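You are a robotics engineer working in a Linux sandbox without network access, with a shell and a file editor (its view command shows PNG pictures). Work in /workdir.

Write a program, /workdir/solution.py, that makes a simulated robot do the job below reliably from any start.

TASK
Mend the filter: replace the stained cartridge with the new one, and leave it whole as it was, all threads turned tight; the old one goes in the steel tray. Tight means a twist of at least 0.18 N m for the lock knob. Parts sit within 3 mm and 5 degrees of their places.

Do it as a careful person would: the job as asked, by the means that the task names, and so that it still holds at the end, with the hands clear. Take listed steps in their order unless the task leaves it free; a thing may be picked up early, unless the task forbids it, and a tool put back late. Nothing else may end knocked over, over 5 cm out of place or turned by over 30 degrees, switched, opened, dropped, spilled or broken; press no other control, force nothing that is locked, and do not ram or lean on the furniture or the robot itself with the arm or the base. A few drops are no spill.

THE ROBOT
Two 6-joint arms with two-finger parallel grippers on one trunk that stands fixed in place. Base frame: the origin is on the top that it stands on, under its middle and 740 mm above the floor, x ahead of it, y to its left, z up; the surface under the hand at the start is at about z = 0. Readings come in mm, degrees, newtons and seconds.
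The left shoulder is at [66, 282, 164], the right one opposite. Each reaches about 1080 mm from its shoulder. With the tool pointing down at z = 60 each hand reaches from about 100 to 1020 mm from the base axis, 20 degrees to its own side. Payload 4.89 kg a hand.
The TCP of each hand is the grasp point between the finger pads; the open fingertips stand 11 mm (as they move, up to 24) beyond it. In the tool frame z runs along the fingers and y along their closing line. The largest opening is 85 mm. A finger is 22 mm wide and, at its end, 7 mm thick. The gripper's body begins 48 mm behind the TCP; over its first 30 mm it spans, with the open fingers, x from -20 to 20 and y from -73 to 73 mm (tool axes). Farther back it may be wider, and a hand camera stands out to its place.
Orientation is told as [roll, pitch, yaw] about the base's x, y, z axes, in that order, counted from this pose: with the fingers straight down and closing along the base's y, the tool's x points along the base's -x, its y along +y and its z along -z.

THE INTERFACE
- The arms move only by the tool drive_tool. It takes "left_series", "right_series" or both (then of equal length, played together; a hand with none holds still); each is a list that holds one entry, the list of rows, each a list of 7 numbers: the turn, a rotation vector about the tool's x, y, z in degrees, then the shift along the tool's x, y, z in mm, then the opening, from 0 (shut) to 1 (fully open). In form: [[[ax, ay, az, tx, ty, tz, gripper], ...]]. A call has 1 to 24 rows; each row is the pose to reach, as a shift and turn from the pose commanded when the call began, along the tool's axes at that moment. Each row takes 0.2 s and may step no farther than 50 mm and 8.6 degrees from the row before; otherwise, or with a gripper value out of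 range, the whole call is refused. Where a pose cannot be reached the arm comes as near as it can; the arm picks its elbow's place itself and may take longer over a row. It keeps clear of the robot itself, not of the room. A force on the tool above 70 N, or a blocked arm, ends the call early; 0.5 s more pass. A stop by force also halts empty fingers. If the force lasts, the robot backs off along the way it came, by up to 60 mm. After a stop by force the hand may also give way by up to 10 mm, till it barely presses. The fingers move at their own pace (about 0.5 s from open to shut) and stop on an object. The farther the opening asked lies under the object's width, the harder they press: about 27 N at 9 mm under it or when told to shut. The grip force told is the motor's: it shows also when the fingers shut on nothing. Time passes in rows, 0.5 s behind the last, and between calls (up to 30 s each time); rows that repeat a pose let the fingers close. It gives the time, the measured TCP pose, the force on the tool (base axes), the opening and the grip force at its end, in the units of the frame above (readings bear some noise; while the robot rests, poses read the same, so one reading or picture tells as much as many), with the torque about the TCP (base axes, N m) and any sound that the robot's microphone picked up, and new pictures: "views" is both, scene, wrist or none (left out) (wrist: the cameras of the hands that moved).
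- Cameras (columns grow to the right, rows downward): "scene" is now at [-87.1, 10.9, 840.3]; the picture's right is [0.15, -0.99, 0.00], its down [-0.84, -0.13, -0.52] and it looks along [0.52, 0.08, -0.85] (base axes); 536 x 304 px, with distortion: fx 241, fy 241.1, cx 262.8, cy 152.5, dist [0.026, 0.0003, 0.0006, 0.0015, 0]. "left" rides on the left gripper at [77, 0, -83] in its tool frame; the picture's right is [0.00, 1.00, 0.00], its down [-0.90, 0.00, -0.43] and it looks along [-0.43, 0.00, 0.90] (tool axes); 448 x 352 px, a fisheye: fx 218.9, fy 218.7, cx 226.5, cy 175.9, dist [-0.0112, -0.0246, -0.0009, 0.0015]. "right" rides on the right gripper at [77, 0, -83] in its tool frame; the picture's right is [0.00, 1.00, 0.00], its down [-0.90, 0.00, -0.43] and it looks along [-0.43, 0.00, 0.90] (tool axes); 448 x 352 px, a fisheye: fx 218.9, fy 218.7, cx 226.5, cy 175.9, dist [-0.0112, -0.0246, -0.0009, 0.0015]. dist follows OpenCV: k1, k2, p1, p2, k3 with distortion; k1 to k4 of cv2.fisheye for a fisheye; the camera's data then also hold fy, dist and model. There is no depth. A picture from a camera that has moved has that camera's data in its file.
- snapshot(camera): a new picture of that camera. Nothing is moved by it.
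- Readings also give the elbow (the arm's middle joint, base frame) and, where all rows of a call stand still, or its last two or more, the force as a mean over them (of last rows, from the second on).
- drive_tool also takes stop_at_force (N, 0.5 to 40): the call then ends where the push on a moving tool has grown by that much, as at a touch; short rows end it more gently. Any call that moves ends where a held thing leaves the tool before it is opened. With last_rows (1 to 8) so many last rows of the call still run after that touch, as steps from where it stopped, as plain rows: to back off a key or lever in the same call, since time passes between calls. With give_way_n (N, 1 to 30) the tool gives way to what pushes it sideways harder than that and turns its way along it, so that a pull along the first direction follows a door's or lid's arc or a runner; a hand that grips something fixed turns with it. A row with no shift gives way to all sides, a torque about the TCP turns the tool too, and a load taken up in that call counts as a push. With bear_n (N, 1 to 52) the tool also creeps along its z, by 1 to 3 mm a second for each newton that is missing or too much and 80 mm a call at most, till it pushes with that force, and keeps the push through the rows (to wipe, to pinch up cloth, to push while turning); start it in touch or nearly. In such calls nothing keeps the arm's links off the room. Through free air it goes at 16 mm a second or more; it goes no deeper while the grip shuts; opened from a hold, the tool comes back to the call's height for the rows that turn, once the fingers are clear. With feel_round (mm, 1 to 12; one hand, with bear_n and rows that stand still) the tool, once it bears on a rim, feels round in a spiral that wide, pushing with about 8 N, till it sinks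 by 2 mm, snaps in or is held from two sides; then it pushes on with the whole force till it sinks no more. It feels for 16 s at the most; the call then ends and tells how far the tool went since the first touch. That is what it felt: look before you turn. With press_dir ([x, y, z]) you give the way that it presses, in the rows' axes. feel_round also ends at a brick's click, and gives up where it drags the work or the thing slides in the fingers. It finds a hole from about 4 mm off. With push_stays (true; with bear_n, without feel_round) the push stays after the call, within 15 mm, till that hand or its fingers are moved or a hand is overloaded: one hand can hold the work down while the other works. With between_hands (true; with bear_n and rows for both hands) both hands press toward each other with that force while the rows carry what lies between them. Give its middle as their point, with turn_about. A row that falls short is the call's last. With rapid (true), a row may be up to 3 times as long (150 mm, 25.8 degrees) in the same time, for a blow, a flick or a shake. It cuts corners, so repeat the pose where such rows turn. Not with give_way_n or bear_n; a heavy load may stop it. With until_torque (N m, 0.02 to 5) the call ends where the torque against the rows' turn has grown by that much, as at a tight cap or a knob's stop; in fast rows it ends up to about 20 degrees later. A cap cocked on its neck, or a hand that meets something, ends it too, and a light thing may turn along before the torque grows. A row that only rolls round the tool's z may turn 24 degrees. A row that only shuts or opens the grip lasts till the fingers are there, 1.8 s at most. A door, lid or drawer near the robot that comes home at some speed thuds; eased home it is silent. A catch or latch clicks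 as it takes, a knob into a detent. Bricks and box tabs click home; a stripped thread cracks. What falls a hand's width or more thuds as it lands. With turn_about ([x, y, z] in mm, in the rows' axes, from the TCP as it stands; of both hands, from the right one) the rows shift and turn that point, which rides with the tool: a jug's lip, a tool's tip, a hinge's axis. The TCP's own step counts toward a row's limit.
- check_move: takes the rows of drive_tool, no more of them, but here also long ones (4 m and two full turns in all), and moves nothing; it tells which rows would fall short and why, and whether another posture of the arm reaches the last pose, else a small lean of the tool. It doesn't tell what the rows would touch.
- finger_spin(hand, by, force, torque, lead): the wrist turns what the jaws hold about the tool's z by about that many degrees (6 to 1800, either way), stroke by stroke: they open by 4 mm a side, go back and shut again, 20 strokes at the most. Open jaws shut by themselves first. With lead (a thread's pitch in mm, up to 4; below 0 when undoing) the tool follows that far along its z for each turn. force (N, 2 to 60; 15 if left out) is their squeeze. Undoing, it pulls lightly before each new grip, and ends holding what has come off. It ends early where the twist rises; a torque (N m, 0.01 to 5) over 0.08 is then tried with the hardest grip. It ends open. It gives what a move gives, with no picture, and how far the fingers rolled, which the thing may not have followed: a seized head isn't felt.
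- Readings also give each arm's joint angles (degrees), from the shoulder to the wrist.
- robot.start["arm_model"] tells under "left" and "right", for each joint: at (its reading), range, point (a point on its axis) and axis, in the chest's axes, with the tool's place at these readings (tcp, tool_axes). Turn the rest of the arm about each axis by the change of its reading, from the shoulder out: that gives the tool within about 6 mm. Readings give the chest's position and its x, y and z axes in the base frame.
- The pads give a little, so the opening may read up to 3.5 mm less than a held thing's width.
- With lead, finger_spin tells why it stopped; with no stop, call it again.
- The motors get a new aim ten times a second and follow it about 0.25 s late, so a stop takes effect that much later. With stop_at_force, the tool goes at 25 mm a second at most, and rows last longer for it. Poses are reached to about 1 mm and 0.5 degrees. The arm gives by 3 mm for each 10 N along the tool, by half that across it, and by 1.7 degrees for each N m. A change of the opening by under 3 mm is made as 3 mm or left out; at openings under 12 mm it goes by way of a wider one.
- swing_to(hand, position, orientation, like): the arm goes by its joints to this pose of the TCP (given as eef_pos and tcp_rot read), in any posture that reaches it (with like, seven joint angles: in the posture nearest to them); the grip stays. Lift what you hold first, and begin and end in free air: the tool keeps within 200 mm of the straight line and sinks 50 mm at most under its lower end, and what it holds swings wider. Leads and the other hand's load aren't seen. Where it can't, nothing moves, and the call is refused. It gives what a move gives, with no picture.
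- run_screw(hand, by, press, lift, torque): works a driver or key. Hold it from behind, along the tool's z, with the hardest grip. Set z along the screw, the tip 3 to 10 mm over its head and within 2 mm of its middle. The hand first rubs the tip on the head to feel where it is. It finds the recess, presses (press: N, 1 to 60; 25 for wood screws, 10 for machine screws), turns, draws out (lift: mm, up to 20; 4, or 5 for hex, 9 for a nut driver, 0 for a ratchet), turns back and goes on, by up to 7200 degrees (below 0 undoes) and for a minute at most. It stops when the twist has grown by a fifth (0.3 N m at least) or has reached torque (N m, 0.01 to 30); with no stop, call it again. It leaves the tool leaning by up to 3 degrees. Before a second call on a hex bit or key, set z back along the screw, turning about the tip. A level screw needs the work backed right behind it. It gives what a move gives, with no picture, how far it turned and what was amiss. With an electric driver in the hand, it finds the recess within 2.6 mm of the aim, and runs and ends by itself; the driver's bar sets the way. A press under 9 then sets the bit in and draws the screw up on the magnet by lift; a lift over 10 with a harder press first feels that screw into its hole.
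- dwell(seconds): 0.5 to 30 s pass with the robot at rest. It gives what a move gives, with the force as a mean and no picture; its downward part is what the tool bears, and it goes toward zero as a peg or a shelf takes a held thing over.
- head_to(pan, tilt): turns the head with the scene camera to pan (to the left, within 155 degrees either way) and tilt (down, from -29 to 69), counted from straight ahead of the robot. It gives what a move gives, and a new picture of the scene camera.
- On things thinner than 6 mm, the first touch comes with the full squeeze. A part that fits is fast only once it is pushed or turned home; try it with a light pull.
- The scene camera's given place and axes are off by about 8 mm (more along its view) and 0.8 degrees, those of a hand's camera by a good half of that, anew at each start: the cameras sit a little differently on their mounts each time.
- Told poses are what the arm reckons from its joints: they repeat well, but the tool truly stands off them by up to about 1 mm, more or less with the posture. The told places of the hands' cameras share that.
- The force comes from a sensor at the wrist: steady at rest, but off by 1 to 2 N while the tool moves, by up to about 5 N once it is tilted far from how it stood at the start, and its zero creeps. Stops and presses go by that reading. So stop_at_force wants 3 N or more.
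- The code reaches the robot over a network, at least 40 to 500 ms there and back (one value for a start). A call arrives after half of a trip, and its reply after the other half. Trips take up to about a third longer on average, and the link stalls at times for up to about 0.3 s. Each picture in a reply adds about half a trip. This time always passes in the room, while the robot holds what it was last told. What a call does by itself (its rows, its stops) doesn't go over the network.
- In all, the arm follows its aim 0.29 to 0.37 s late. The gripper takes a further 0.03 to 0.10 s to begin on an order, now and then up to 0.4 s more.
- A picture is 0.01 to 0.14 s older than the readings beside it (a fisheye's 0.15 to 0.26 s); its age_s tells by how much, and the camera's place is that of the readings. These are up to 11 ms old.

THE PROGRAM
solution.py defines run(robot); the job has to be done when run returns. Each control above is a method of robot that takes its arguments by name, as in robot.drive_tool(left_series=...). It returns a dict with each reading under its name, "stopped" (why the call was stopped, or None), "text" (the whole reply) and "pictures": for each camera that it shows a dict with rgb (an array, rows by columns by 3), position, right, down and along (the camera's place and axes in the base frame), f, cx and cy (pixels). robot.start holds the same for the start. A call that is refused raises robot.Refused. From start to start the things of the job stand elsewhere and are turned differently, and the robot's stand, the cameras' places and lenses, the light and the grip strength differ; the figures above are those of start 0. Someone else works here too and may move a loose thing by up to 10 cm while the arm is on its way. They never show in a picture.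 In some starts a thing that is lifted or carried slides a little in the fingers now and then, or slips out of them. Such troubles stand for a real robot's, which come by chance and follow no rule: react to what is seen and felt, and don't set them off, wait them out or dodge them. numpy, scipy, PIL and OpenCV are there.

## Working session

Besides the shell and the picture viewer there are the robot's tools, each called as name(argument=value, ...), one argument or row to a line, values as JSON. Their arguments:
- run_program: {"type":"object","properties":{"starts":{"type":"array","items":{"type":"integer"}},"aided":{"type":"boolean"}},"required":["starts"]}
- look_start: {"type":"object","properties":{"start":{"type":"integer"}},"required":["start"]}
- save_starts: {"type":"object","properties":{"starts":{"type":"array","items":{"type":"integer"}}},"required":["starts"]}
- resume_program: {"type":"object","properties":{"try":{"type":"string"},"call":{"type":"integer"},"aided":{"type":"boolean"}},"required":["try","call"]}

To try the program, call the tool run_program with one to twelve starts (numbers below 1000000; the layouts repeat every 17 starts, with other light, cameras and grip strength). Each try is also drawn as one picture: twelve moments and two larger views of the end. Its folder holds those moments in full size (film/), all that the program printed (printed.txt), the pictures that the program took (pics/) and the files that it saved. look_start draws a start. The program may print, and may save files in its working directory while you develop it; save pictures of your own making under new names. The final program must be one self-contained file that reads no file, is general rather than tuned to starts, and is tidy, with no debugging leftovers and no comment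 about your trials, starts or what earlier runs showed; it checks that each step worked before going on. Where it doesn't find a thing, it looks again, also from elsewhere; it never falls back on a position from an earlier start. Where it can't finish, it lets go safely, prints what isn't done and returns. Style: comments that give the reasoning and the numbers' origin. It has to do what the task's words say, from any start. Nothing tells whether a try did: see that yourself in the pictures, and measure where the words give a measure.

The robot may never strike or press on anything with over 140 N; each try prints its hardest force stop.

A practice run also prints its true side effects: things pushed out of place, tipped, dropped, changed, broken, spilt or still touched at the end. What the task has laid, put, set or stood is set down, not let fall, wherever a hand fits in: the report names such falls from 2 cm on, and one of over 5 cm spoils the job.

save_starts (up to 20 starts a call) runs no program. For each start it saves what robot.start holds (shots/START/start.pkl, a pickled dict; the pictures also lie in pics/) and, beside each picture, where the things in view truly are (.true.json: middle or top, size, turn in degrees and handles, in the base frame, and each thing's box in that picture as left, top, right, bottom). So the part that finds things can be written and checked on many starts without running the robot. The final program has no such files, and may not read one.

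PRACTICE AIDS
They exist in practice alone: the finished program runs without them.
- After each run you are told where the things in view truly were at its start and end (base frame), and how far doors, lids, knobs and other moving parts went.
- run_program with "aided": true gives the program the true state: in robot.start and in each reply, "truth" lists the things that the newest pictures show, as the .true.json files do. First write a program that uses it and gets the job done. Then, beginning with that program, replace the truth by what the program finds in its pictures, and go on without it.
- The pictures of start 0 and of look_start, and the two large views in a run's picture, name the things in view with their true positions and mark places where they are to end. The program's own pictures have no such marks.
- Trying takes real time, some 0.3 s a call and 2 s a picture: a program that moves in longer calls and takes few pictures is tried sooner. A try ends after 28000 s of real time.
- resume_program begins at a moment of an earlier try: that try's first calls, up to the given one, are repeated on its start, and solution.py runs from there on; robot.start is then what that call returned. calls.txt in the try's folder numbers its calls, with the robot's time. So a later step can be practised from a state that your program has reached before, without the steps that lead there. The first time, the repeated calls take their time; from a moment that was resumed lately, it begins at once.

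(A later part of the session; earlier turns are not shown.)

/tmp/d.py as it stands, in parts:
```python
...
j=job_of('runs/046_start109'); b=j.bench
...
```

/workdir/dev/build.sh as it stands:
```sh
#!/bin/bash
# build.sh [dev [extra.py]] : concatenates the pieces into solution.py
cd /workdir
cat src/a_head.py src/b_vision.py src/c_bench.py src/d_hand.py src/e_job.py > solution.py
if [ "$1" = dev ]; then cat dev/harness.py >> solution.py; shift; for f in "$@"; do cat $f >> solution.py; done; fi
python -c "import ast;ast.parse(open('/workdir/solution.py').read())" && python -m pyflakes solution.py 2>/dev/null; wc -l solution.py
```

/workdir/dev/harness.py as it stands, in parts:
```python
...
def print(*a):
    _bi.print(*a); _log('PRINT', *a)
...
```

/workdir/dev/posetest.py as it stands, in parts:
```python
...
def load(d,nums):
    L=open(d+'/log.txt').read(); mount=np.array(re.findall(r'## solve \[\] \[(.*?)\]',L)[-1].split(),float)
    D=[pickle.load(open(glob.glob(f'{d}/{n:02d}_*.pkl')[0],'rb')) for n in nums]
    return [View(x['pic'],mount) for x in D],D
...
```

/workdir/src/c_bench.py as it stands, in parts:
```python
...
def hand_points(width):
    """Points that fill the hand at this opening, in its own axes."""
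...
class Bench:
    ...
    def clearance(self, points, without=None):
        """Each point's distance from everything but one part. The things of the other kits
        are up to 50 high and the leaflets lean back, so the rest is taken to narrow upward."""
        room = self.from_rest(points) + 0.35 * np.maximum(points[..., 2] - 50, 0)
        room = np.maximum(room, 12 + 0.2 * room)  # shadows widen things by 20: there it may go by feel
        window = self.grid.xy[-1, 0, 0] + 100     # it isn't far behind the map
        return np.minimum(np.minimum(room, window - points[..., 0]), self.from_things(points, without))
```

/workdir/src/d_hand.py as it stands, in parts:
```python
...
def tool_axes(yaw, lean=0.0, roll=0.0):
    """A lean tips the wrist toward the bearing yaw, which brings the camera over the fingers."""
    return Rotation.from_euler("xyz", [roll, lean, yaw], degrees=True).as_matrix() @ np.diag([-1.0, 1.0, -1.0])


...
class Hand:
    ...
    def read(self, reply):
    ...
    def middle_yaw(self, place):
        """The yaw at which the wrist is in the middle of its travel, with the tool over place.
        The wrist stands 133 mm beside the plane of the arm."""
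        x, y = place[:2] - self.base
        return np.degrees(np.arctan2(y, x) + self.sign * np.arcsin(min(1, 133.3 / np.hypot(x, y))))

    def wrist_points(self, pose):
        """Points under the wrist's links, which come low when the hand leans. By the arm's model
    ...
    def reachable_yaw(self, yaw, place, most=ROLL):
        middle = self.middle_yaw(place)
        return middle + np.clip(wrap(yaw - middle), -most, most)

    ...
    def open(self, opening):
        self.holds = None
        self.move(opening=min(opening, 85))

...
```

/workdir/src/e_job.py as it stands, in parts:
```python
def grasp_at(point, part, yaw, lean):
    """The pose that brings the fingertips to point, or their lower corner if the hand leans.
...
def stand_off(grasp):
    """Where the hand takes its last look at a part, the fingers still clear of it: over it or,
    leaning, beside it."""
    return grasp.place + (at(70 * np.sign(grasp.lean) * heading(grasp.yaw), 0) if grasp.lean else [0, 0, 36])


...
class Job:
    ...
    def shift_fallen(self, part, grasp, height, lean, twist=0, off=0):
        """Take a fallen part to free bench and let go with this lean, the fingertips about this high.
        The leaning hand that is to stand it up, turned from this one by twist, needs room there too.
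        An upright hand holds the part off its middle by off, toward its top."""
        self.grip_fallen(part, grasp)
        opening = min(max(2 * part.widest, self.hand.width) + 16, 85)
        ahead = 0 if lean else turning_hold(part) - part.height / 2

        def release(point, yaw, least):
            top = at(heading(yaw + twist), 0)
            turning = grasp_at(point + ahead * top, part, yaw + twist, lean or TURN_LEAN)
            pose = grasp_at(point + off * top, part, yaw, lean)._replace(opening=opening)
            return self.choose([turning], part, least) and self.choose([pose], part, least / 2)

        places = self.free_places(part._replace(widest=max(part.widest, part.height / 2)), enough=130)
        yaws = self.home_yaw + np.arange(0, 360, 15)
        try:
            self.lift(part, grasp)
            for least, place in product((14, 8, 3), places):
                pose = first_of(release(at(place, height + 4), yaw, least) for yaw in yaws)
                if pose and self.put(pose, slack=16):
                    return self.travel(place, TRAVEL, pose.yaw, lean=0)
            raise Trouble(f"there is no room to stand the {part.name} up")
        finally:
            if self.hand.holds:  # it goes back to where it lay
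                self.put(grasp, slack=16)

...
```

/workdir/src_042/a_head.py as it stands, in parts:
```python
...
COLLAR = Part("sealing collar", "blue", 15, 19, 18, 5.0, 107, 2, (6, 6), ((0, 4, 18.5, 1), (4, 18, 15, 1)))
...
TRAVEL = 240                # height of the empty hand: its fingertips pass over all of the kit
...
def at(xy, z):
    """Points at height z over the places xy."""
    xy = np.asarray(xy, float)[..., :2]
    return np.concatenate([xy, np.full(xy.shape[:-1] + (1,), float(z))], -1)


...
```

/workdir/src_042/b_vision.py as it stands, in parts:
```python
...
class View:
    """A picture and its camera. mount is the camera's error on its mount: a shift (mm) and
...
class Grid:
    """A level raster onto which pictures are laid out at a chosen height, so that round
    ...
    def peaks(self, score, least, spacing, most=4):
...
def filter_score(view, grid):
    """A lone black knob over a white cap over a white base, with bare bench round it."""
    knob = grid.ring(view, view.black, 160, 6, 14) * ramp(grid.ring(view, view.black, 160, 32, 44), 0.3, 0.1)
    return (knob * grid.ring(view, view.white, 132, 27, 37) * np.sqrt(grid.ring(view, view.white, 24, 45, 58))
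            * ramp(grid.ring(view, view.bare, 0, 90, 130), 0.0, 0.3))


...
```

View /tmp/m.png

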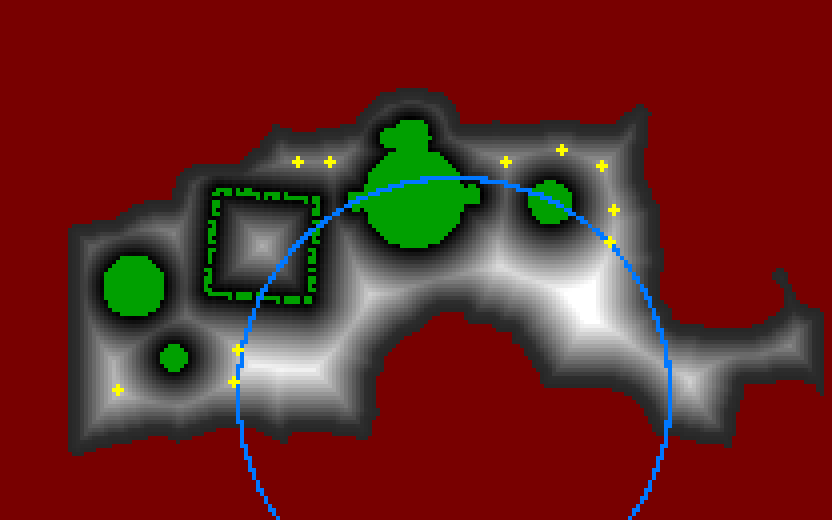

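```bash
cd /workdir && python - <<'E'
src=open('/tmp/d.py').read().split("P=j.free_places")[0]; exec(src)
def info(pose):
    hand=j.hand; pose=pose._replace(yaw=hand.reachable_yaw(pose.yaw,pose.place,180))
    body=hand_points(pose.opening)@tool_axes(pose.yaw,pose.lean).T; n=len(body)
    body=np.vstack([body,hand.wrist_points(pose)-pose.place])
    way=[at(stand_off(pose),TRAVEL),stand_off(pose),pose.place]
    sw=(np.vstack([np.linspace(*way[:2],7),np.linspace(*way[1:],3)[1:]])[:,None]+body)
    c=b.clearance(sw,COLLAR); i=np.unravel_index(c.argmin(),c.shape)
    return f"off {pose.yaw-hand.middle_yaw(pose.place):5.0f} room {c.min():5.1f} hand {c[:,:n].min():5.1f} {sw[i]} {'wrist' if i[1]>=n else 'hand'}"
for p in ((250,225),(65,840),(75,695)):
  print(p)
  for y in range(0,360,45): print('  ',y,info(grasp_at(at(p,7),COLLAR,y,38)),'|',info(grasp_at(at(p,7),COLLAR,y+180,-38)))
E
```

```text
(250, 225)
   0 off    16 room  -5.4 hand  -0.3 [525. 275. 158.] wrist | off  -164 room  -5.4 hand  -1.8 [525. 275. 158.] wrist
   45 off    60 room   0.0 hand   0.0 [282. 294.  44.] hand | off  -120 room   0.0 hand   0.0 [377. 381. 126.] hand
   90 off   105 room   0.0 hand   0.0 [276. 296.  44.] hand | off   -75 room   0.0 hand   0.0 [276. 288.  69.] hand
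   135 off   151 room -15.6 hand   3.6 [-94. 366. 155.] wrist | off   -29 room -15.6 hand   3.3 [-94. 366. 155.] wrist
   180 off  -163 room -16.8 hand   6.2 [-92. 327. 105.] wrist | off    17 room -16.8 hand   4.7 [-92. 327. 105.] wrist
   225 off  -117 room   0.5 hand   0.5 [204. 100.  58.] hand | off    63 room   0.5 hand   0.5 [204. 100.  58.] hand
   270 off   -72 room  -4.1 hand  -4.1 [283.  76.  73.] hand | off   108 room  -4.6 hand  -4.6 [270.  80.  54.] hand
   315 off   -28 room -13.7 hand  -8.6 [459.  16. 158.] wrist | off   152 room -13.7 hand -11.6 [459.  16. 158.] wrist
(65, 840)
   0 off  -107 room   0.0 hand   0.0 [160. 814. 107.] hand | off    73 room   0.0 hand   0.0 [160. 814. 107.] hand
   45 off   -62 room  -1.4 hand  -1.4 [124. 978.  81.] hand | off   118 room  -5.0 hand  -5.0 [186. 989.  46.] hand
   90 off   -18 room  -3.9 hand  -3.9 [  65. 1000.   65.] hand | off   162 room  -5.0 hand  -5.0 [  45. 1011.   43.] hand
   135 off    27 room  -4.9 hand  -4.9 [-87. 992. 136.] hand | off  -153 room -11.4 hand -11.4 [-95. 991.  59.] hand
   180 off    71 room  -4.9 hand  -4.9 [-91. 819.  68.] hand | off  -109 room  -7.0 hand  -7.0 [-106.  820.   43.] hand
   225 off   116 room  -3.9 hand  -3.6 [-170.  472.  154.] wrist | off   -64 room  -9.9 hand  -9.9 [-98. 705.  48.] hand
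   270 off   162 room  -7.3 hand   0.0 [-56. 432. 101.] wrist | off   -18 room  -7.3 hand   0.0 [-56. 432. 101.] wrist
   315 off  -152 room   0.0 hand   0.0 [160. 801. 107.] hand | off    28 room   0.0 hand   0.0 [160. 801. 107.] hand
(75, 695)
   0 off  -115 room  10.7 hand  10.7 [170. 655.  37.] hand | off    65 room   2.9 hand   2.9 [269. 715.  26.] hand
   45 off   -70 room   0.0 hand   0.0 [213. 787. 126.] hand | off   110 room   0.0 hand   0.0 [174. 822. 122.] hand
   90 off   -25 room   0.0 hand   0.0 [101. 766.   9.] hand | off   155 room   0.0 hand   0.0 [101. 758.  16.] hand
   135 off    19 room   0.0 hand   0.0 [-93. 817. 144.] hand | off  -161 room  -5.4 hand  -5.4 [-95. 836.  59.] hand
   180 off    63 room  -8.0 hand  -8.0 [-99. 695.  83.] hand | off  -117 room -10.0 hand -10.0 [-119.  702.   26.] hand
   225 off   108 room -10.5 hand  -1.9 [-79. 372. 193.] wrist | off   -72 room -10.5 hand  -7.4 [-79. 372. 193.] wrist
   270 off   154 room   0.5 hand   5.1 [ 25. 420. 158.] wrist | off   -26 room   0.5 hand   4.1 [ 25. 420. 158.] wrist
   315 off  -160 room  -3.5 hand  10.7 [ 37. 418. 107.] wrist | off    20 room  -3.5 hand   0.0 [ 37. 418. 107.] wrist
```

```bash
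cd /workdir && sed -i 's/product((14, 8, 3), places)/product((14, 8, 3, 1), places)/' src/e_job.py && grep -n "14, 8, 3" src/e_job.py && dev/build.sh dev dev/x_drop.py
```

```text
440:            for least, place in product((14, 8, 3, 1), places):
1619 solution.py
```

run_program(
  starts=[109],
  aided=true,
)

```text
start 109: the program ran to its end; ended at 831 s after 386 calls; force stops 0; side effects: none; picture: runs/047_start109/film.png
truly, at the start (base frame, mm): new cartridge middle [299.0, 299.0, 38.0], turned -179.0 degrees; filter housing middle [305.0, 470.0, 87.0], turned -90.0 degrees; sealing collar middle [305.0, 470.0, 116.0], turned -90.0 degrees; lock knob middle [305.0, 470.0, 159.0], turned -90.0 degrees; stained cartridge middle [305.0, 470.0, 70.0], turned -90.0 degrees; filter scrap top [250.0, 659.0, 4.0], turned -92.0 degrees; chopstick cup middle [180.0, 1070.0, 40.0], turned -90.0 degrees; cup peg middle [270.0, 1075.0, 48.0], turned 90.0 degrees; cup peg middle [335.0, 1075.0, 48.0], turned 90.0 degrees; cup peg middle [270.0, 1000.0, 48.0], turned 90.0 degrees; cup divider middle [150.0, 985.0, 47.0], turned -90.0 degrees; scourer dish middle [80.0, 1075.0, 14.0], turned 90.0 degrees; cup peg middle [335.0, 1000.0, 48.0], turned 90.0 degrees; leaflet middle [514.0, 1280.0, 133.0], turned -90.0 degrees; leaflet middle [564.0, -120.0, 133.0], turned -90.0 degrees; enamel dish middle [365.0, 95.0, 25.0], turned -90.0 degrees
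truly, at the end (base frame, mm): new cartridge middle [305.0, 470.0, 70.0], turned 133.0 degrees; filter housing middle [305.0, 470.0, 87.0], turned -90.0 degrees; lock knob middle [305.0, 470.0, 159.0], turned 152.0 degrees; stained cartridge middle [245.0, 659.0, 42.0], turned -90.0 degrees; filter scrap top [250.0, 659.0, 4.0], turned -92.0 degrees; leaflet middle [512.0, 425.0, 133.0], turned -88.0 degrees; steel tray middle [250.0, 659.0, 14.0], turned -92.0 degrees; leaflet middle [564.0, -120.0, 133.0], turned -90.0 degrees; cucumber piece middle [256.0, 95.0, 21.0], turned -90.0 degrees; enamel dish middle [365.0, 93.0, 25.0], turned -90.0 degrees; press frame middle [345.0, -120.0, 62.0], turned -90.0 degrees; cucumber piece middle [194.0, 95.0, 21.0], turned -90.0 degrees
  DROP sealing c ark/set_down/put/lower 4
Trying again: the sealing collar slipped out of the fingers.
  found sealing c [349. 565.   9.] None TRUE [350.0, 565.0, 9.0] tilt 0
  DROP new cartr l/hold_over_rod/travel 6
Trying again: the new cartridge slipped out of the fingers.
  found new cartr [332. 244.  38.] None TRUE [332.0, 244.0, 38.0] tilt 0
Done: the filter is whole and tight, with the new cartridge in it and the old one in the tray.
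```

```bash
cd /workdir && dev/build.sh && cp solution.py dev/solution_048_clean.py && rm -rf src_048 && cp -r src src_048 && awk 'length>120' solution.py | wc -l; grep -n -i -E "truth|pickle|open\(['\"]|harness|debug|TEST|trial|start [0-9]|earlier|practice" solution.py; python -m pyflakes solution.py; python -c "import solution; print('imports')"
```

```text
1503 solution.py
0
imports
python3.13: No module named pyflakes
```

run_program(
  starts=[121,122,123,124,125,126,127,128,129,130,131,132],
)

```text
start 121: the program ran to its end; ended at 724 s after 332 calls; force stops 0; side effects: none; picture: runs/048_start121/film.png
truly, at the start (base frame, mm): new cartridge middle [379.0, -68.0, 38.0], turned -26.0 degrees; filter housing middle [355.0, 70.0, 87.0], turned -90.0 degrees; lock knob middle [355.0, 70.0, 159.0], turned -90.0 degrees; stained cartridge middle [355.0, 70.0, 70.0], turned -90.0 degrees; filter scrap top [409.0, 236.0, 4.0], turned -94.0 degrees; leaflet middle [596.0, 151.0, 133.0], turned -89.0 degrees; steel tray middle [409.0, 236.0, 14.0], turned -94.0 degrees; enamel dish middle [415.0, -305.0, 25.0], turned -90.0 degrees; cucumber piece middle [306.0, -305.0, 21.0], turned -90.0 degrees
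truly, at the end (base frame, mm): new cartridge middle [355.0, 70.0, 69.0], turned -41.0 degrees; filter housing middle [355.0, 71.0, 87.0], turned -85.0 degrees; lock knob middle [355.0, 70.0, 159.0], turned -144.0 degrees; stained cartridge middle [412.0, 232.0, 42.0], turned -90.0 degrees; filter scrap top [409.0, 236.0, 4.0], turned -94.0 degrees; steel tray middle [409.0, 236.0, 14.0], turned -94.0 degrees; leaflet middle [596.0, 151.0, 133.0], turned -89.0 degrees; leaflet middle [614.0, -520.0, 133.0], turned -90.0 degrees; enamel dish middle [415.0, -305.0, 25.0], turned -90.0 degrees; press frame middle [395.0, -520.0, 62.0], turned -90.0 degrees; cucumber piece middle [306.0, -305.0, 21.0], turned -90.0 degrees; yoke bar middle [260.0, -520.0, 8.0], turned -90.0 degrees; cucumber piece middle [244.0, -305.0, 21.0], turned -90.0 degrees; bamboo board middle [275.0, -305.0, 5.0], turned -90.0 degrees
Trying again: the sealing collar slipped out of the fingers.
Done: the filter is whole and tight, with the new cartridge in it and the old one in the tray.

start 122: the program ran to its end; ended at 642 s after 309 calls; force stops 0; side effects: none; picture: runs/048_start122/film.png
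truly, at the start (base frame, mm): new cartridge middle [309.0, 360.0, 38.0], turned 14.0 degrees; filter housing middle [355.0, 570.0, 87.0], turned -90.0 degrees; lock knob middle [355.0, 570.0, 159.0], turned -90.0 degrees; stained cartridge middle [355.0, 570.0, 70.0], turned -90.0 degrees; filter scrap top [227.0, 652.0, 4.0], turned -94.0 degrees; press frame middle [395.0, -20.0, 62.0], turned -90.0 degrees; leaflet middle [614.0, -20.0, 133.0], turned -90.0 degrees; cup divider middle [200.0, 1085.0, 47.0], turned -90.0 degrees; enamel dish middle [415.0, 195.0, 25.0], turned -90.0 degrees; cucumber piece middle [306.0, 195.0, 21.0], turned -90.0 degrees; yoke bar middle [260.0, -20.0, 8.0], turned -90.0 degrees; cup peg middle [320.0, 1100.0, 48.0], turned 90.0 degrees; cucumber piece middle [244.0, 195.0, 21.0], turned -90.0 degrees; bamboo board middle [275.0, 195.0, 5.0], turned -90.0 degrees; chopstick cup middle [230.0, 1170.0, 40.0], turned -90.0 degrees; cup peg middle [385.0, 1100.0, 48.0], turned 90.0 degrees
truly, at the end (base frame, mm): new cartridge middle [356.0, 570.0, 70.0], turned 14.0 degrees; filter housing middle [354.0, 571.0, 87.0], turned -90.0 degrees; lock knob middle [355.0, 570.0, 159.0], turned 167.0 degrees; stained cartridge middle [225.0, 651.0, 42.0], turned -90.0 degrees; filter scrap top [227.0, 652.0, 4.0], turned -94.0 degrees; steel tray middle [227.0, 652.0, 14.0], turned -94.0 degrees; leaflet middle [606.0, 493.0, 133.0], turned -91.0 degrees; press frame middle [395.0, -20.0, 62.0], turned -90.0 degrees; leaflet middle [614.0, -20.0, 133.0], turned -90.0 degrees; enamel dish middle [415.0, 195.0, 25.0], turned -90.0 degrees; cucumber piece middle [306.0, 195.0, 21.0], turned -90.0 degrees; yoke bar middle [260.0,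 -20.0, 8.0], turned -90.0 degrees; cucumber piece middle [244.0, 195.0, 21.0], turned -90.0 degrees; bamboo board middle [275.0, 195.0, 5.0], turned -90.0 degrees
Done: the filter is whole and tight, with the new cartridge in it and the old one in the tray.

start 123: the program ran to its end; ended at 650 s after 331 calls; force stops 0; side effects: none; picture: runs/048_start123/film.png
truly, at the start (base frame, mm): new cartridge middle [383.0, -87.0, 38.0], turned 68.0 degrees; filter housing middle [355.0, 70.0, 87.0], turned -90.0 degrees; lock knob middle [355.0, 70.0, 159.0], turned -90.0 degrees; stained cartridge middle [355.0, 70.0, 70.0], turned -90.0 degrees; filter scrap top [283.0, 219.0, 4.0], turned -94.0 degrees; leaflet middle [606.0, 92.0, 133.0], turned -88.0 degrees; enamel dish middle [415.0, -305.0, 25.0], turned -90.0 degrees
truly, at the end (base frame, mm): new cartridge middle [356.0, 70.0, 70.0], turned 68.0 degrees; filter housing middle [355.0, 70.0, 87.0], turned -90.0 degrees; lock knob middle [355.0, 70.0, 159.0], turned -134.0 degrees; stained cartridge middle [279.0, 220.0, 42.0], turned -90.0 degrees; filter scrap top [283.0, 219.0, 4.0], turned -94.0 degrees; steel tray middle [283.0, 219.0, 14.0], turned -94.0 degrees; leaflet middle [606.0, 92.0, 133.0], turned -88.0 degrees; leaflet middle [614.0, -520.0, 133.0], turned -90.0 degrees; enamel dish middle [415.0, -305.0, 25.0], turned -90.0 degrees; press frame middle [395.0, -520.0, 62.0], turned -90.0 degrees; cucumber piece middle [306.0, -305.0, 21.0], turned -90.0 degrees; cucumber piece middle [244.0, -305.0, 21.0], turned -90.0 degrees
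Trying again: the housing isn't standing where it was.
Done: the filter is whole and tight, with the new cartridge in it and the old one in the tray.

start 124: the program ran to its end; ended at 679 s after 371 calls; force stops 0; side effects: none; picture: runs/048_start124/film.png
truly, at the start (base frame, mm): new cartridge middle [218.0, 384.0, 38.0], turned -166.0 degrees; filter housing middle [305.0, 520.0, 87.0], turned -90.0 degrees; lock knob middle [305.0, 520.0, 159.0], turned -90.0 degrees; stained cartridge middle [305.0, 520.0, 70.0], turned -90.0 degrees; filter scrap top [227.0, 688.0, 4.0], turned -106.0 degrees; leaflet middle [528.0, 583.0, 133.0], turned -81.0 degrees; leaflet middle [564.0, -70.0, 133.0], turned -90.0 degrees; press frame middle [345.0, -70.0, 62.0], turned -90.0 degrees; enamel dish middle [365.0, 145.0, 25.0], turned -90.0 degrees; cucumber piece middle [256.0, 145.0, 21.0], turned -90.0 degrees; yoke bar middle [210.0, -70.0, 8.0], turned -90.0 degrees; cucumber piece middle [194.0, 145.0, 21.0], turned -90.0 degrees; bamboo board middle [225.0, 145.0, 5.0], turned -90.0 degrees
truly, at the end (base frame, mm): new cartridge middle [305.0, 520.0, 70.0], turned 179.0 degrees; filter housing middle [305.0, 520.0, 87.0], turned -93.0 degrees; lock knob middle [305.0, 520.0, 159.0], turned -169.0 degrees; stained cartridge middle [220.0, 688.0, 42.0], turned -90.0 degrees; filter scrap top [227.0, 688.0, 4.0], turned -106.0 degrees; leaflet middle [528.0, 583.0, 133.0], turned -81.0 degrees; steel tray middle [227.0, 688.0, 14.0], turned -106.0 degrees; leaflet middle [564.0, -70.0, 133.0], turned -90.0 degrees; press frame middle [345.0, -70.0, 62.0], turned -90.0 degrees; enamel dish middle [365.0, 145.0, 25.0],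 turned -90.0 degrees; cucumber piece middle [256.0, 145.0, 21.0], turned -90.0 degrees; yoke bar middle [210.0, -70.0, 8.0], turned -90.0 degrees; cucumber piece middle [194.0, 145.0, 21.0], turned -90.0 degrees; bamboo board middle [225.0, 145.0, 5.0], turned -90.0 degrees
Done: the filter is whole and tight, with the new cartridge in it and the old one in the tray.

start 125: the program ran to its end; ended at 1122 s after 536 calls; force stops 0; side effects: none; picture: runs/048_start125/film.png
truly, at the start (base frame, mm): new cartridge middle [427.0, -35.0, 38.0], turned 107.0 degrees; filter housing middle [355.0, 70.0, 87.0], turned -90.0 degrees; lock knob middle [355.0, 70.0, 159.0], turned -90.0 degrees; stained cartridge middle [355.0, 70.0, 70.0], turned -90.0 degrees; filter scrap top [278.0, 292.0, 4.0], turned -83.0 degrees; leaflet middle [603.0, 120.0, 133.0], turned -89.0 degrees
truly, at the end (base frame, mm): 
Trying again: the new cartridge slipped out of the fingers.
Trying again: the new cartridge slipped out of the fingers.
Trying again: the new cartridge slipped out of the fingers.
Trying again: the housing slipped out of the fingers.
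Done: the filter is whole and tight, with the new cartridge in it and the old one in the tray.

start 126: the program ran to its end; ended at 597 s after 305 calls; force stops 0; side effects: none; picture: runs/048_start126/film.png
truly, at the start (base frame, mm): new cartridge middle [299.0, 299.0, 38.0], turned -179.0 degrees; filter housing middle [305.0, 470.0, 87.0], turned -90.0 degrees; sealing collar middle [305.0, 470.0, 116.0], turned -90.0 degrees; lock knob middle [305.0, 470.0, 159.0], turned -90.0 degrees; stained cartridge middle [305.0, 470.0, 70.0], turned -90.0 degrees; filter scrap top [250.0, 659.0, 4.0], turned -92.0 degrees; chopstick cup middle [180.0, 1070.0, 40.0], turned -90.0 degrees; cup peg middle [270.0, 1075.0, 48.0], turned 90.0 degrees; cup peg middle [335.0, 1075.0, 48.0], turned 90.0 degrees; cup peg middle [270.0, 1000.0, 48.0], turned 90.0 degrees; cup divider middle [150.0, 985.0, 47.0], turned -90.0 degrees; scourer dish middle [80.0, 1075.0, 14.0], turned 90.0 degrees; cup peg middle [335.0, 1000.0, 48.0], turned 90.0 degrees; leaflet middle [514.0, 1280.0, 133.0], turned -90.0 degrees; leaflet middle [564.0, -120.0, 133.0], turned -90.0 degrees; enamel dish middle [365.0, 95.0, 25.0], turned -90.0 degrees
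truly, at the end (base frame, mm): new cartridge middle [305.0, 470.0, 70.0], turned -179.0 degrees; filter housing middle [305.0, 470.0, 87.0], turned -90.0 degrees; lock knob middle [305.0, 470.0, 159.0], turned 147.0 degrees; stained cartridge middle [247.0, 658.0, 42.0], turned -90.0 degrees; filter scrap top [250.0, 659.0, 4.0], turned -92.0 degrees; leaflet middle [512.0, 425.0, 133.0], turned -88.0 degrees; steel tray middle [250.0, 659.0, 14.0], turned -92.0 degrees; leaflet middle [564.0, -120.0, 133.0], turned -90.0 degrees; cucumber piece middle [256.0, 95.0, 21.0], turned -90.0 degrees; enamel dish middle [365.0, 95.0, 25.0], turned -90.0 degrees; press frame middle [345.0, -120.0, 62.0], turned -90.0 degrees; cucumber piece middle [194.0, 95.0, 21.0], turned -90.0 degrees; bamboo board middle [225.0, 95.0, 5.0], turned -90.0 degrees
Done: the filter is whole and tight, with the new cartridge in it and the old one in the tray.

start 127: the program ran to its end; ended at 828 s after 362 calls; force stops 0; side effects: none; picture: runs/048_start127/film.png
truly, at the start (base frame, mm): new cartridge middle [409.0, -83.0, 38.0], turned -59.0 degrees; filter housing middle [355.0, 70.0, 87.0], turned -90.0 degrees; lock knob middle [355.0, 70.0, 159.0], turned -90.0 degrees; stained cartridge middle [355.0, 70.0, 70.0], turned -90.0 degrees; filter scrap top [349.0, 300.0, 4.0], turned -120.0 degrees; leaflet middle [570.0, 103.0, 133.0], turned -92.0 degrees; enamel dish middle [415.0, -305.0, 25.0], turned -90.0 degrees; steel tray middle [349.0, 300.0, 14.0], turned -120.0 degrees; cup peg middle [385.0, 600.0, 48.0], turned 90.0 degrees; cucumber piece middle [306.0, -305.0, 21.0], turned -90.0 degrees; cup peg middle [320.0, 600.0, 48.0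], turned 90.0 degrees
truly, at the end (base frame, mm): new cartridge middle [355.0, 70.0, 70.0], turned 105.0 degrees; filter housing middle [355.0, 70.0, 87.0], turned -90.0 degrees; lock knob middle [355.0, 70.0, 159.0], turned -134.0 degrees; stained cartridge middle [342.0, 301.0, 42.0], turned -96.0 degrees; filter scrap top [349.0, 300.0, 4.0], turned -120.0 degrees; leaflet middle [570.0, 103.0, 133.0], turned -92.0 degrees; steel tray middle [349.0, 300.0, 14.0], turned -120.0 degrees; leaflet middle [614.0, -520.0, 133.0], turned -90.0 degrees; enamel dish middle [415.0, -305.0, 25.0], turned -90.0 degrees; press frame middle [395.0, -520.0, 62.0], turned -90.0 degrees; cucumber piece middle [306.0, -305.0, 21.0], turned -90.0 degrees; cucumber piece middle [244.0, -305.0, 21.0], turned -90.0 degrees
Trying again: the new cartridge slid in the fingers.
Done: the filter is whole and tight, with the new cartridge in it and the old one in the tray.

start 128: the program ran to its end; ended at 657 s after 318 calls; force stops 0; side effects: none; picture: runs/048_start128/film.png
truly, at the start (base frame, mm): new cartridge middle [440.0, -77.0, 38.0], turned -98.0 degrees; filter housing middle [355.0, 70.0, 87.0], turned -90.0 degrees; lock knob middle [355.0, 70.0, 159.0], turned -90.0 degrees; stained cartridge middle [355.0, 70.0, 70.0], turned -90.0 degrees; filter scrap top [213.0, 180.0, 4.0], turned -116.0 degrees; leaflet middle [591.0, 185.0, 133.0], turned -87.0 degrees
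truly, at the end (base frame, mm): new cartridge middle [355.0, 70.0, 70.0], turned -172.0 degrees; filter housing middle [355.0, 70.0, 87.0], turned -91.0 degrees; lock knob middle [355.0, 70.0, 159.0], turned -136.0 degrees; stained cartridge middle [210.0, 178.0, 42.0], turned -94.0 degrees; filter scrap top [213.0, 180.0, 4.0], turned -116.0 degrees; steel tray middle [213.0, 180.0, 14.0], turned -116.0 degrees; leaflet middle [591.0, 185.0, 133.0], turned -87.0 degrees; cucumber piece middle [306.0, -305.0, 21.0], turned -90.0 degrees; enamel dish middle [415.0, -305.0, 25.0], turned -90.0 degrees; leaflet middle [614.0, -520.0, 133.0], turned -90.0 degrees; press frame middle [395.0, -520.0, 62.0], turned -90.0 degrees; cucumber piece middle [244.0, -305.0, 21.0], turned -90.0 degrees
Trying again: the housing slipped out of the fingers.
Done: the filter is whole and tight, with the new cartridge in it and the old one in the tray.

start 129: the program ran to its end; ended at 602 s after 303 calls; force stops 0; side effects: none; picture: runs/048_start129/film.png
truly, at the start (base frame, mm): new cartridge middle [240.0, 7.0, 38.0], turned 75.0 degrees; filter housing middle [355.0, 70.0, 87.0], turned -90.0 degrees; lock knob middle [355.0, 70.0, 159.0], turned -90.0 degrees; stained cartridge middle [355.0, 70.0, 70.0], turned -90.0 degrees; filter scrap top [283.0, 245.0, 4.0], turned -73.0 degrees; leaflet middle [568.0, 3.0, 133.0], turned -84.0 degrees; cup peg middle [385.0, 600.0, 48.0], turned 90.0 degrees; steel tray middle [283.0, 245.0, 14.0], turned -73.0 degrees
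truly, at the end (base frame, mm): new cartridge middle [355.0, 70.0, 69.0], turned 76.0 degrees; filter housing middle [355.0, 70.0, 87.0], turned -90.0 degrees; lock knob middle [355.0, 70.0, 159.0], turned -128.0 degrees; stained cartridge middle [276.0, 244.0, 42.0], turned -90.0 degrees; filter scrap top [283.0, 245.0, 4.0], turned -73.0 degrees; leaflet middle [568.0, 3.0, 133.0], turned -84.0 degrees; steel tray middle [283.0, 245.0, 14.0], turned -73.0 degrees; leaflet middle [614.0, -520.0, 133.0], turned -90.0 degrees; enamel dish middle [415.0, -305.0, 25.0], turned -90.0 degrees; press frame middle [395.0, -520.0, 62.0], turned -90.0 degrees; cucumber piece middle [306.0, -305.0, 21.0], turned -90.0 degrees; cucumber piece middle [244.0, -305.0, 21.0], turned -90.0 degrees
Done: the filter is whole and tight, with the new cartridge in it and the old one in the tray.

start 130: the program ran to its end; ended at 710 s after 347 calls; force stops 0; side effects: none; picture: runs/048_start130/film.png
truly, at the start (base frame, mm): new cartridge middle [260.0, -134.0, 38.0], turned 174.0 degrees; filter housing middle [355.0, 70.0, 87.0], turned -90.0 degrees; lock knob middle [355.0, 70.0, 159.0], turned -90.0 degrees; stained cartridge middle [355.0, 70.0, 70.0], turned -90.0 degrees; filter scrap top [348.0, 296.0, 4.0], turned -106.0 degrees; leaflet middle [604.0, 29.0, 133.0], turned -95.0 degrees; steel tray middle [348.0, 296.0, 14.0], turned -106.0 degrees; enamel dish middle [415.0, -305.0, 25.0], turned -90.0 degrees; cucumber piece middle [306.0, -305.0, 21.0], turned -90.0 degrees
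truly, at the end (base frame, mm): new cartridge middle [355.0, 70.0, 70.0], turned 174.0 degrees; filter housing middle [354.0, 69.0, 87.0], turned -90.0 degrees; lock knob middle [355.0, 70.0, 159.0], turned -167.0 degrees; stained cartridge middle [349.0, 297.0, 42.0], turned -87.0 degrees; filter scrap top [348.0, 296.0, 4.0], turned -106.0 degrees; leaflet middle [604.0, 29.0, 133.0], turned -95.0 degrees; steel tray middle [348.0, 296.0, 14.0], turned -106.0 degrees; leaflet middle [614.0, -520.0, 133.0], turned -90.0 degrees; enamel dish middle [415.0, -305.0, 25.0], turned -90.0 degrees; press frame middle [395.0, -520.0, 62.0], turned -90.0 degrees; cucumber piece middle [306.0, -305.0, 21.0], turned -90.0 degrees; cucumber piece middle [244.0, -305.0, 21.0], turned -90.0 degrees
Trying again: the sealing collar slipped out of the fingers.
Done: the filter is whole and tight, with the new cartridge in it and the old one in the tray.

start 131: the program ran to its end; ended at 618 s after 303 calls; force stops 0; side effects: none; picture: runs/048_start131/film.png
truly, at the start (base frame, mm): new cartridge middle [279.0, -79.0, 38.0], turned 43.0 degrees; filter housing middle [355.0, 70.0, 87.0], turned -90.0 degrees; lock knob middle [355.0, 70.0, 159.0], turned -90.0 degrees; stained cartridge middle [355.0, 70.0, 70.0], turned -90.0 degrees; filter scrap top [263.0, 280.0, 4.0], turned -75.0 degrees; leaflet middle [572.0, 24.0, 133.0], turned -99.0 degrees; cup peg middle [385.0, 600.0, 48.0], turned 90.0 degrees; cup peg middle [385.0, 675.0, 48.0], turned 90.0 degrees; cup peg middle [320.0, 600.0, 48.0], turned 90.0 degrees
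truly, at the end (base frame, mm): new cartridge middle [355.0, 69.0, 70.0], turned 44.0 degrees; filter housing middle [356.0, 70.0, 87.0], turned -90.0 degrees; lock knob middle [355.0, 70.0, 159.0], turned -132.0 degrees; stained cartridge middle [261.0, 283.0, 42.0], turned -90.0 degrees; filter scrap top [263.0, 280.0, 4.0], turned -75.0 degrees; leaflet middle [572.0, 24.0, 133.0], turned -99.0 degrees; steel tray middle [263.0, 280.0, 14.0], turned -75.0 degrees; leaflet middle [614.0, -520.0, 133.0], turned -90.0 degrees; enamel dish middle [415.0, -305.0, 25.0], turned -90.0 degrees; press frame middle [395.0, -520.0, 62.0], turned -90.0 degrees; cucumber piece middle [306.0, -305.0, 21.0], turned -90.0 degrees; cucumber piece middle [244.0, -305.0, 21.0], turned -90.0 degrees
Done: the filter is whole and tight, with the new cartridge in it and the old one in the tray.

start 132: the program ran to its end; ended at 16 s after 10 calls; force stops 0; side effects: none; picture: runs/048_start132/film.png
truly, at the start (base frame, mm): new cartridge middle [220.0, 316.0, 38.0], turned 166.0 degrees; filter housing middle [305.0, 470.0, 87.0], turned -90.0 degrees; lock knob middle [305.0, 470.0, 159.0], turned -90.0 degrees; stained cartridge middle [305.0, 470.0, 70.0], turned -90.0 degrees; filter scrap top [263.0, 671.0, 4.0], turned -55.0 degrees; enamel dish middle [365.0, 95.0, 25.0], turned -90.0 degrees; cucumber piece middle [256.0, 95.0, 21.0], turned -90.0 degrees; leaflet middle [564.0, -120.0, 133.0], turned -90.0 degrees; press frame middle [345.0, -120.0, 62.0], turned -90.0 degrees; cucumber piece middle [194.0, 95.0, 21.0], turned -90.0 degrees; bamboo board middle [225.0, 95.0, 5.0], turned -90.0 degrees; steel tray middle [263.0, 671.0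, 14.0], turned -55.0 degrees; yoke bar middle [210.0, -120.0, 8.0], turned -90.0 degrees
truly, at the end (base frame, mm): new cartridge middle [220.0, 316.0, 38.0], turned 166.0 degrees; filter housing middle [305.0, 470.0, 87.0], turned -90.0 degrees; lock knob middle [305.0, 470.0, 159.0], turned -90.0 degrees; stained cartridge middle [305.0, 470.0, 70.0], turned -90.0 degrees; filter scrap top [263.0, 671.0, 4.0], turned -55.0 degrees; enamel dish middle [365.0, 95.0, 25.0], turned -90.0 degrees; cucumber piece middle [256.0, 95.0, 21.0], turned -90.0 degrees; leaflet middle [564.0, -120.0, 133.0], turned -90.0 degrees; press frame middle [345.0, -120.0, 62.0], turned -90.0 degrees; cucumber piece middle [194.0, 95.0, 21.0], turned -90.0 degrees; bamboo board middle [225.0, 95.0, 5.0], turned -90.0 degrees; steel tray middle [263.0, 671.0, 14.0], turned -55.0 degrees; leaflet middle [528.0, 611.0, 133.0], turned -82.0 degrees; yoke bar middle [210.0, -120.0, 8.0], turned -90.0 degrees
Trying again: the left arm fell short of its aim.
Trying again: the left arm fell short of its aim.
Trying again: the left arm fell short of its aim.
Trying again: the left arm fell short of its aim.
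Trying again: the left arm fell short of its aim.
Trying again: the left arm fell short of its aim.
Trying again: the left arm fell short of its aim.
Trying again: the left arm fell short of its aim.
Stopped: it keeps going amiss. Not done: find the filter, the tray and the new cartridge; get at the new cartridge; take off the lock knob; take off the housing; check the camera on the housing; take off the sealing collar; put the stained cartridge in the steel tray; put in the new cartridge; press on the sealing collar; put on the housing; screw the lock knob tight.
```

```bash
cd /workdir; cat runs/048_start132/calls.txt; ls runs/048_start132 runs/048_start132/pics
```

```text
1 2.1 s drive_tool
2 3.7 s drive_tool
3 5.3 s drive_tool
4 7.1 s drive_tool
5 8.9 s drive_tool
6 10.7 s drive_tool
7 12.3 s drive_tool
8 13.9 s drive_tool
9 14.9 s drive_tool
10 15.9 s drive_tool
runs/048_start132:
calls.txt
film
film.png
pics
printed.txt
solution.py

runs/048_start132/pics:
000_left.json
000_left.png
000_right.json
000_right.png
000_scene.json
000_scene.png
```

save_starts(
  starts=[132],
)

```text
shots/132: start.pkl, pics/000_scene.true.json, pics/000_right.true.json, pics/000_left.true.json
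```

View /workdir/runs/048_start132/film.png

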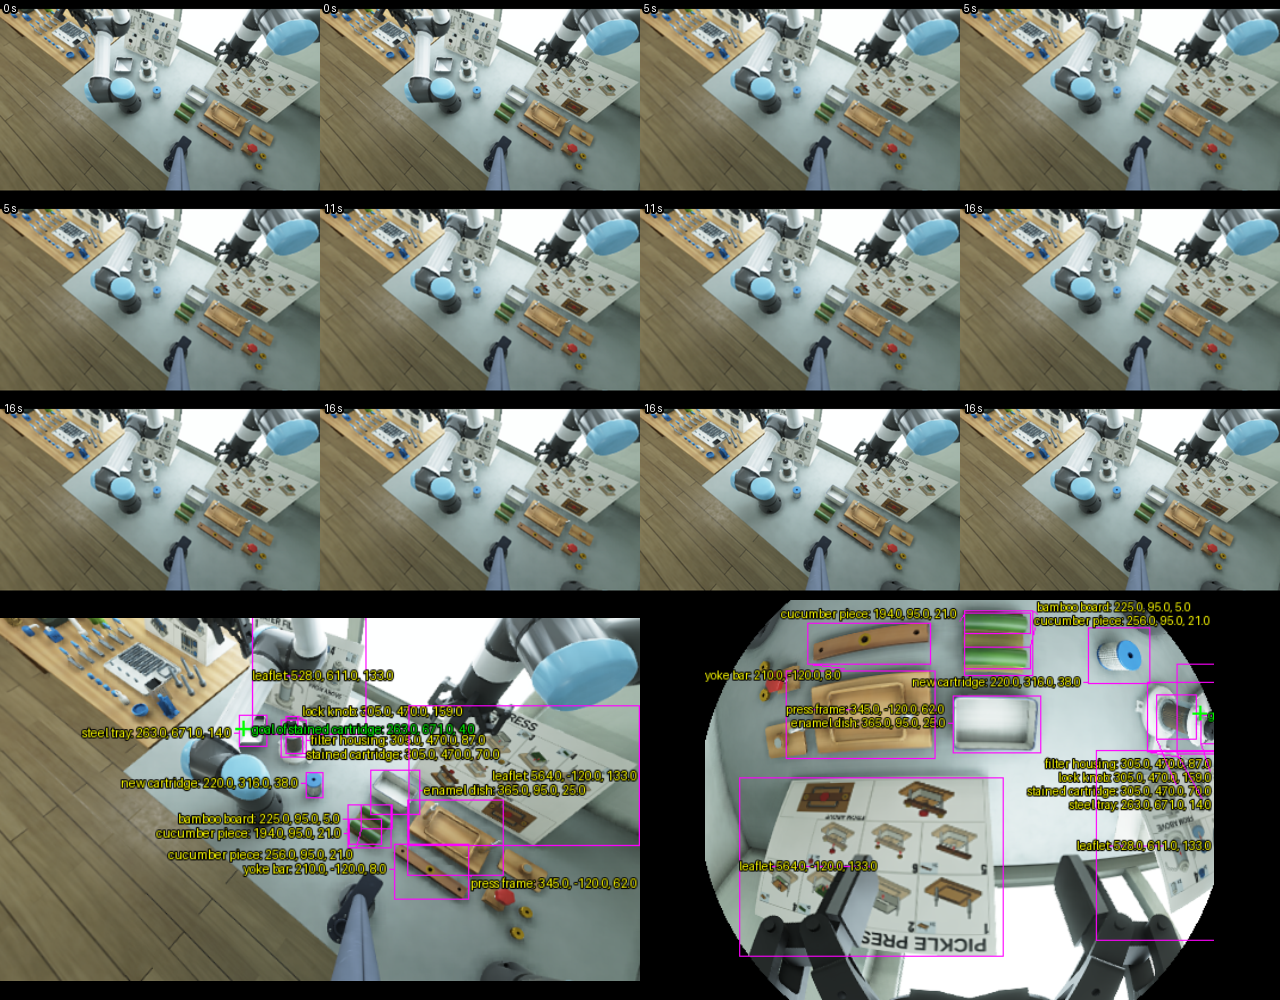

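View /workdir/runs/048_start125/film.png

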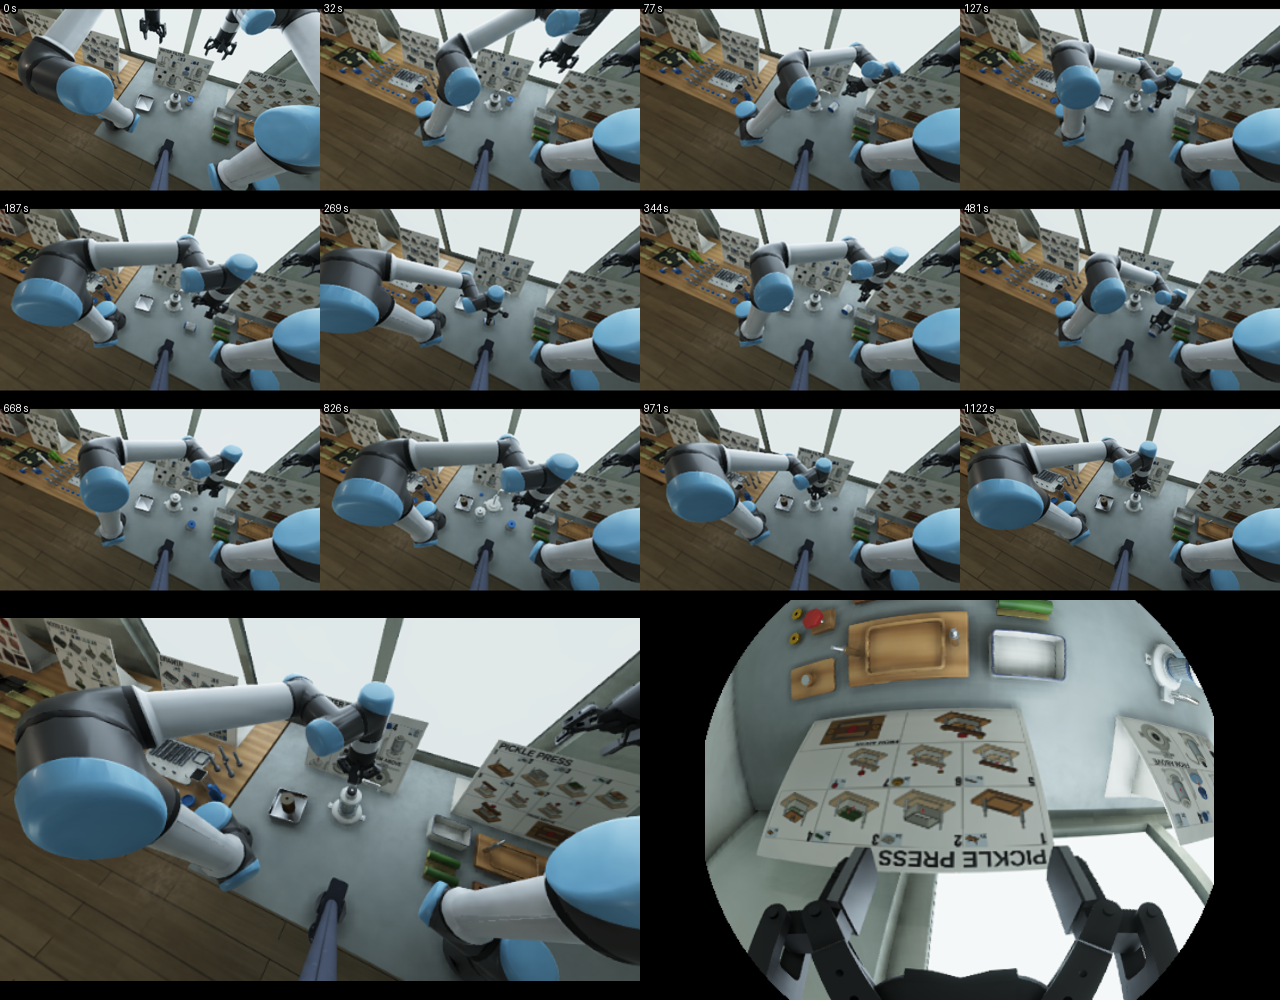

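```bash
cd /workdir && python - <<'E'
import pickle,numpy as np,solution as S
np.set_printoptions(precision=1,suppress=True)
st=pickle.load(open('shots/132/start.pkl','rb'))
print(st['text'])
grid=S.Grid((150,-950),(600,950),3)
for n,p in st['pictures'].items(): print(n,[(round(s,2),pl) for s,pl in grid.peaks(S.filter_score(S.View(p),grid),0.3,60)])
class R: start=st
j=S.Job(R)
for h in j.hands: print(h.side,h.base,h.aim,h.middle_yaw(h.place))
E
```

```text
t: 0.0
left_eef_pos: [145.0, 662.0, 399.1]
left_tcp_rot: [0.0, 0.0, 0.0]
left_contact_force: [0.0, 0.0, 0.0]
left_moment: [0.0, 0.0, 0.0]
left_grip_width: 85.3
left_finger_force: 0.1
left_joint angles: [140.9, -76.8, 0.0, 90.9, 14.0, 90.0, 140.9]
left_elbow: [377.0, 687.0, 261.0]
right_eef_pos: [385.3, 47.2, 355.5]
right_tcp_rot: [0.0, 0.0, 0.0]
right_contact_force: [0.0, 0.0, 0.0]
right_moment: [0.0, 0.0, 0.0]
right_grip_width: 85.3
right_finger_force: 0.1
right_joint angles: [41.5, 8.4, 0.0, 79.7, 88.1, 90.0, 41.5]
right_elbow: [102.0, -374.0, 584.9]
chest position: [0.1, -0.1, 164.1]
chest axes: [[1.0, 0.0, 0.0], [0.0, 1.0, 0.0], [0.0, 0.0, 1.0]]
head pan, tilt: [37.8, 65.3]
scene []
right []
left []
left [ 60.1 419.9] Pose(place=array([145. , 662. , 399.1]), yaw=np.float64(0.0), lean=0.0, opening=85.0) 101.97904779254023
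right [  60.1 -420.1] Pose(place=array([385.3,  47.2, 355.5]), yaw=np.float64(0.0), lean=0.0, opening=85.0) 41.62455988258047
```

save_starts(
  starts=[1033,1050,1067,1084,1101,1118,1135,1152,1169,1186,1027,1044,1061,1078,1095,1112,1129,1146,1163,1180],
)

```text
shots/1033: start.pkl, pics/000_scene.true.json, pics/000_right.true.json, pics/000_left.true.json
shots/1050: start.pkl, pics/000_scene.true.json, pics/000_right.true.json, pics/000_left.true.json
shots/1067: start.pkl, pics/000_scene.true.json, pics/000_right.true.json, pics/000_left.true.json
shots/1084: start.pkl, pics/000_scene.true.json, pics/000_right.true.json, pics/000_left.true.json
shots/1101: start.pkl, pics/000_scene.true.json, pics/000_right.true.json, pics/000_left.true.json
shots/1118: start.pkl, pics/000_scene.true.json, pics/000_right.true.json, pics/000_left.true.json
shots/1135: start.pkl, pics/000_scene.true.json, pics/000_right.true.json, pics/000_left.true.json
shots/1152: start.pkl, pics/000_scene.true.json, pics/000_right.true.json, pics/000_left.true.json
shots/1169: start.pkl, pics/000_scene.true.json, pics/000_right.true.json, pics/000_left.true.json
shots/1186: start.pkl, pics/000_scene.true.json, pics/000_right.true.json, pics/000_left.true.json
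shots/1027: start.pkl, pics/000_scene.true.json, pics/000_right.true.json, pics/000_left.true.json
shots/1044: start.pkl, pics/000_scene.true.json, pics/000_right.true.json, pics/000_left.true.json
shots/1061: start.pkl, pics/000_scene.true.json, pics/000_right.true.json, pics/000_left.true.json
shots/1078: start.pkl, pics/000_scene.true.json, pics/000_right.true.json, pics/000_left.true.json
shots/1095: start.pkl, pics/000_scene.true.json, pics/000_right.true.json, pics/000_left.true.json
shots/1112: start.pkl, pics/000_scene.true.json, pics/000_right.true.json, pics/000_left.true.json
shots/1129: start.pkl, pics/000_scene.true.json, pics/000_right.true.json, pics/000_left.true.json
shots/1146: start.pkl, pics/000_scene.true.json, pics/000_right.true.json, pics/000_left.true.json
shots/1163: start.pkl, pics/000_scene.true.json, pics/000_right.true.json, pics/000_left.true.json
shots/1180: start.pkl, pics/000_scene.true.json, pics/000_right.true.json, pics/000_left.true.json
```

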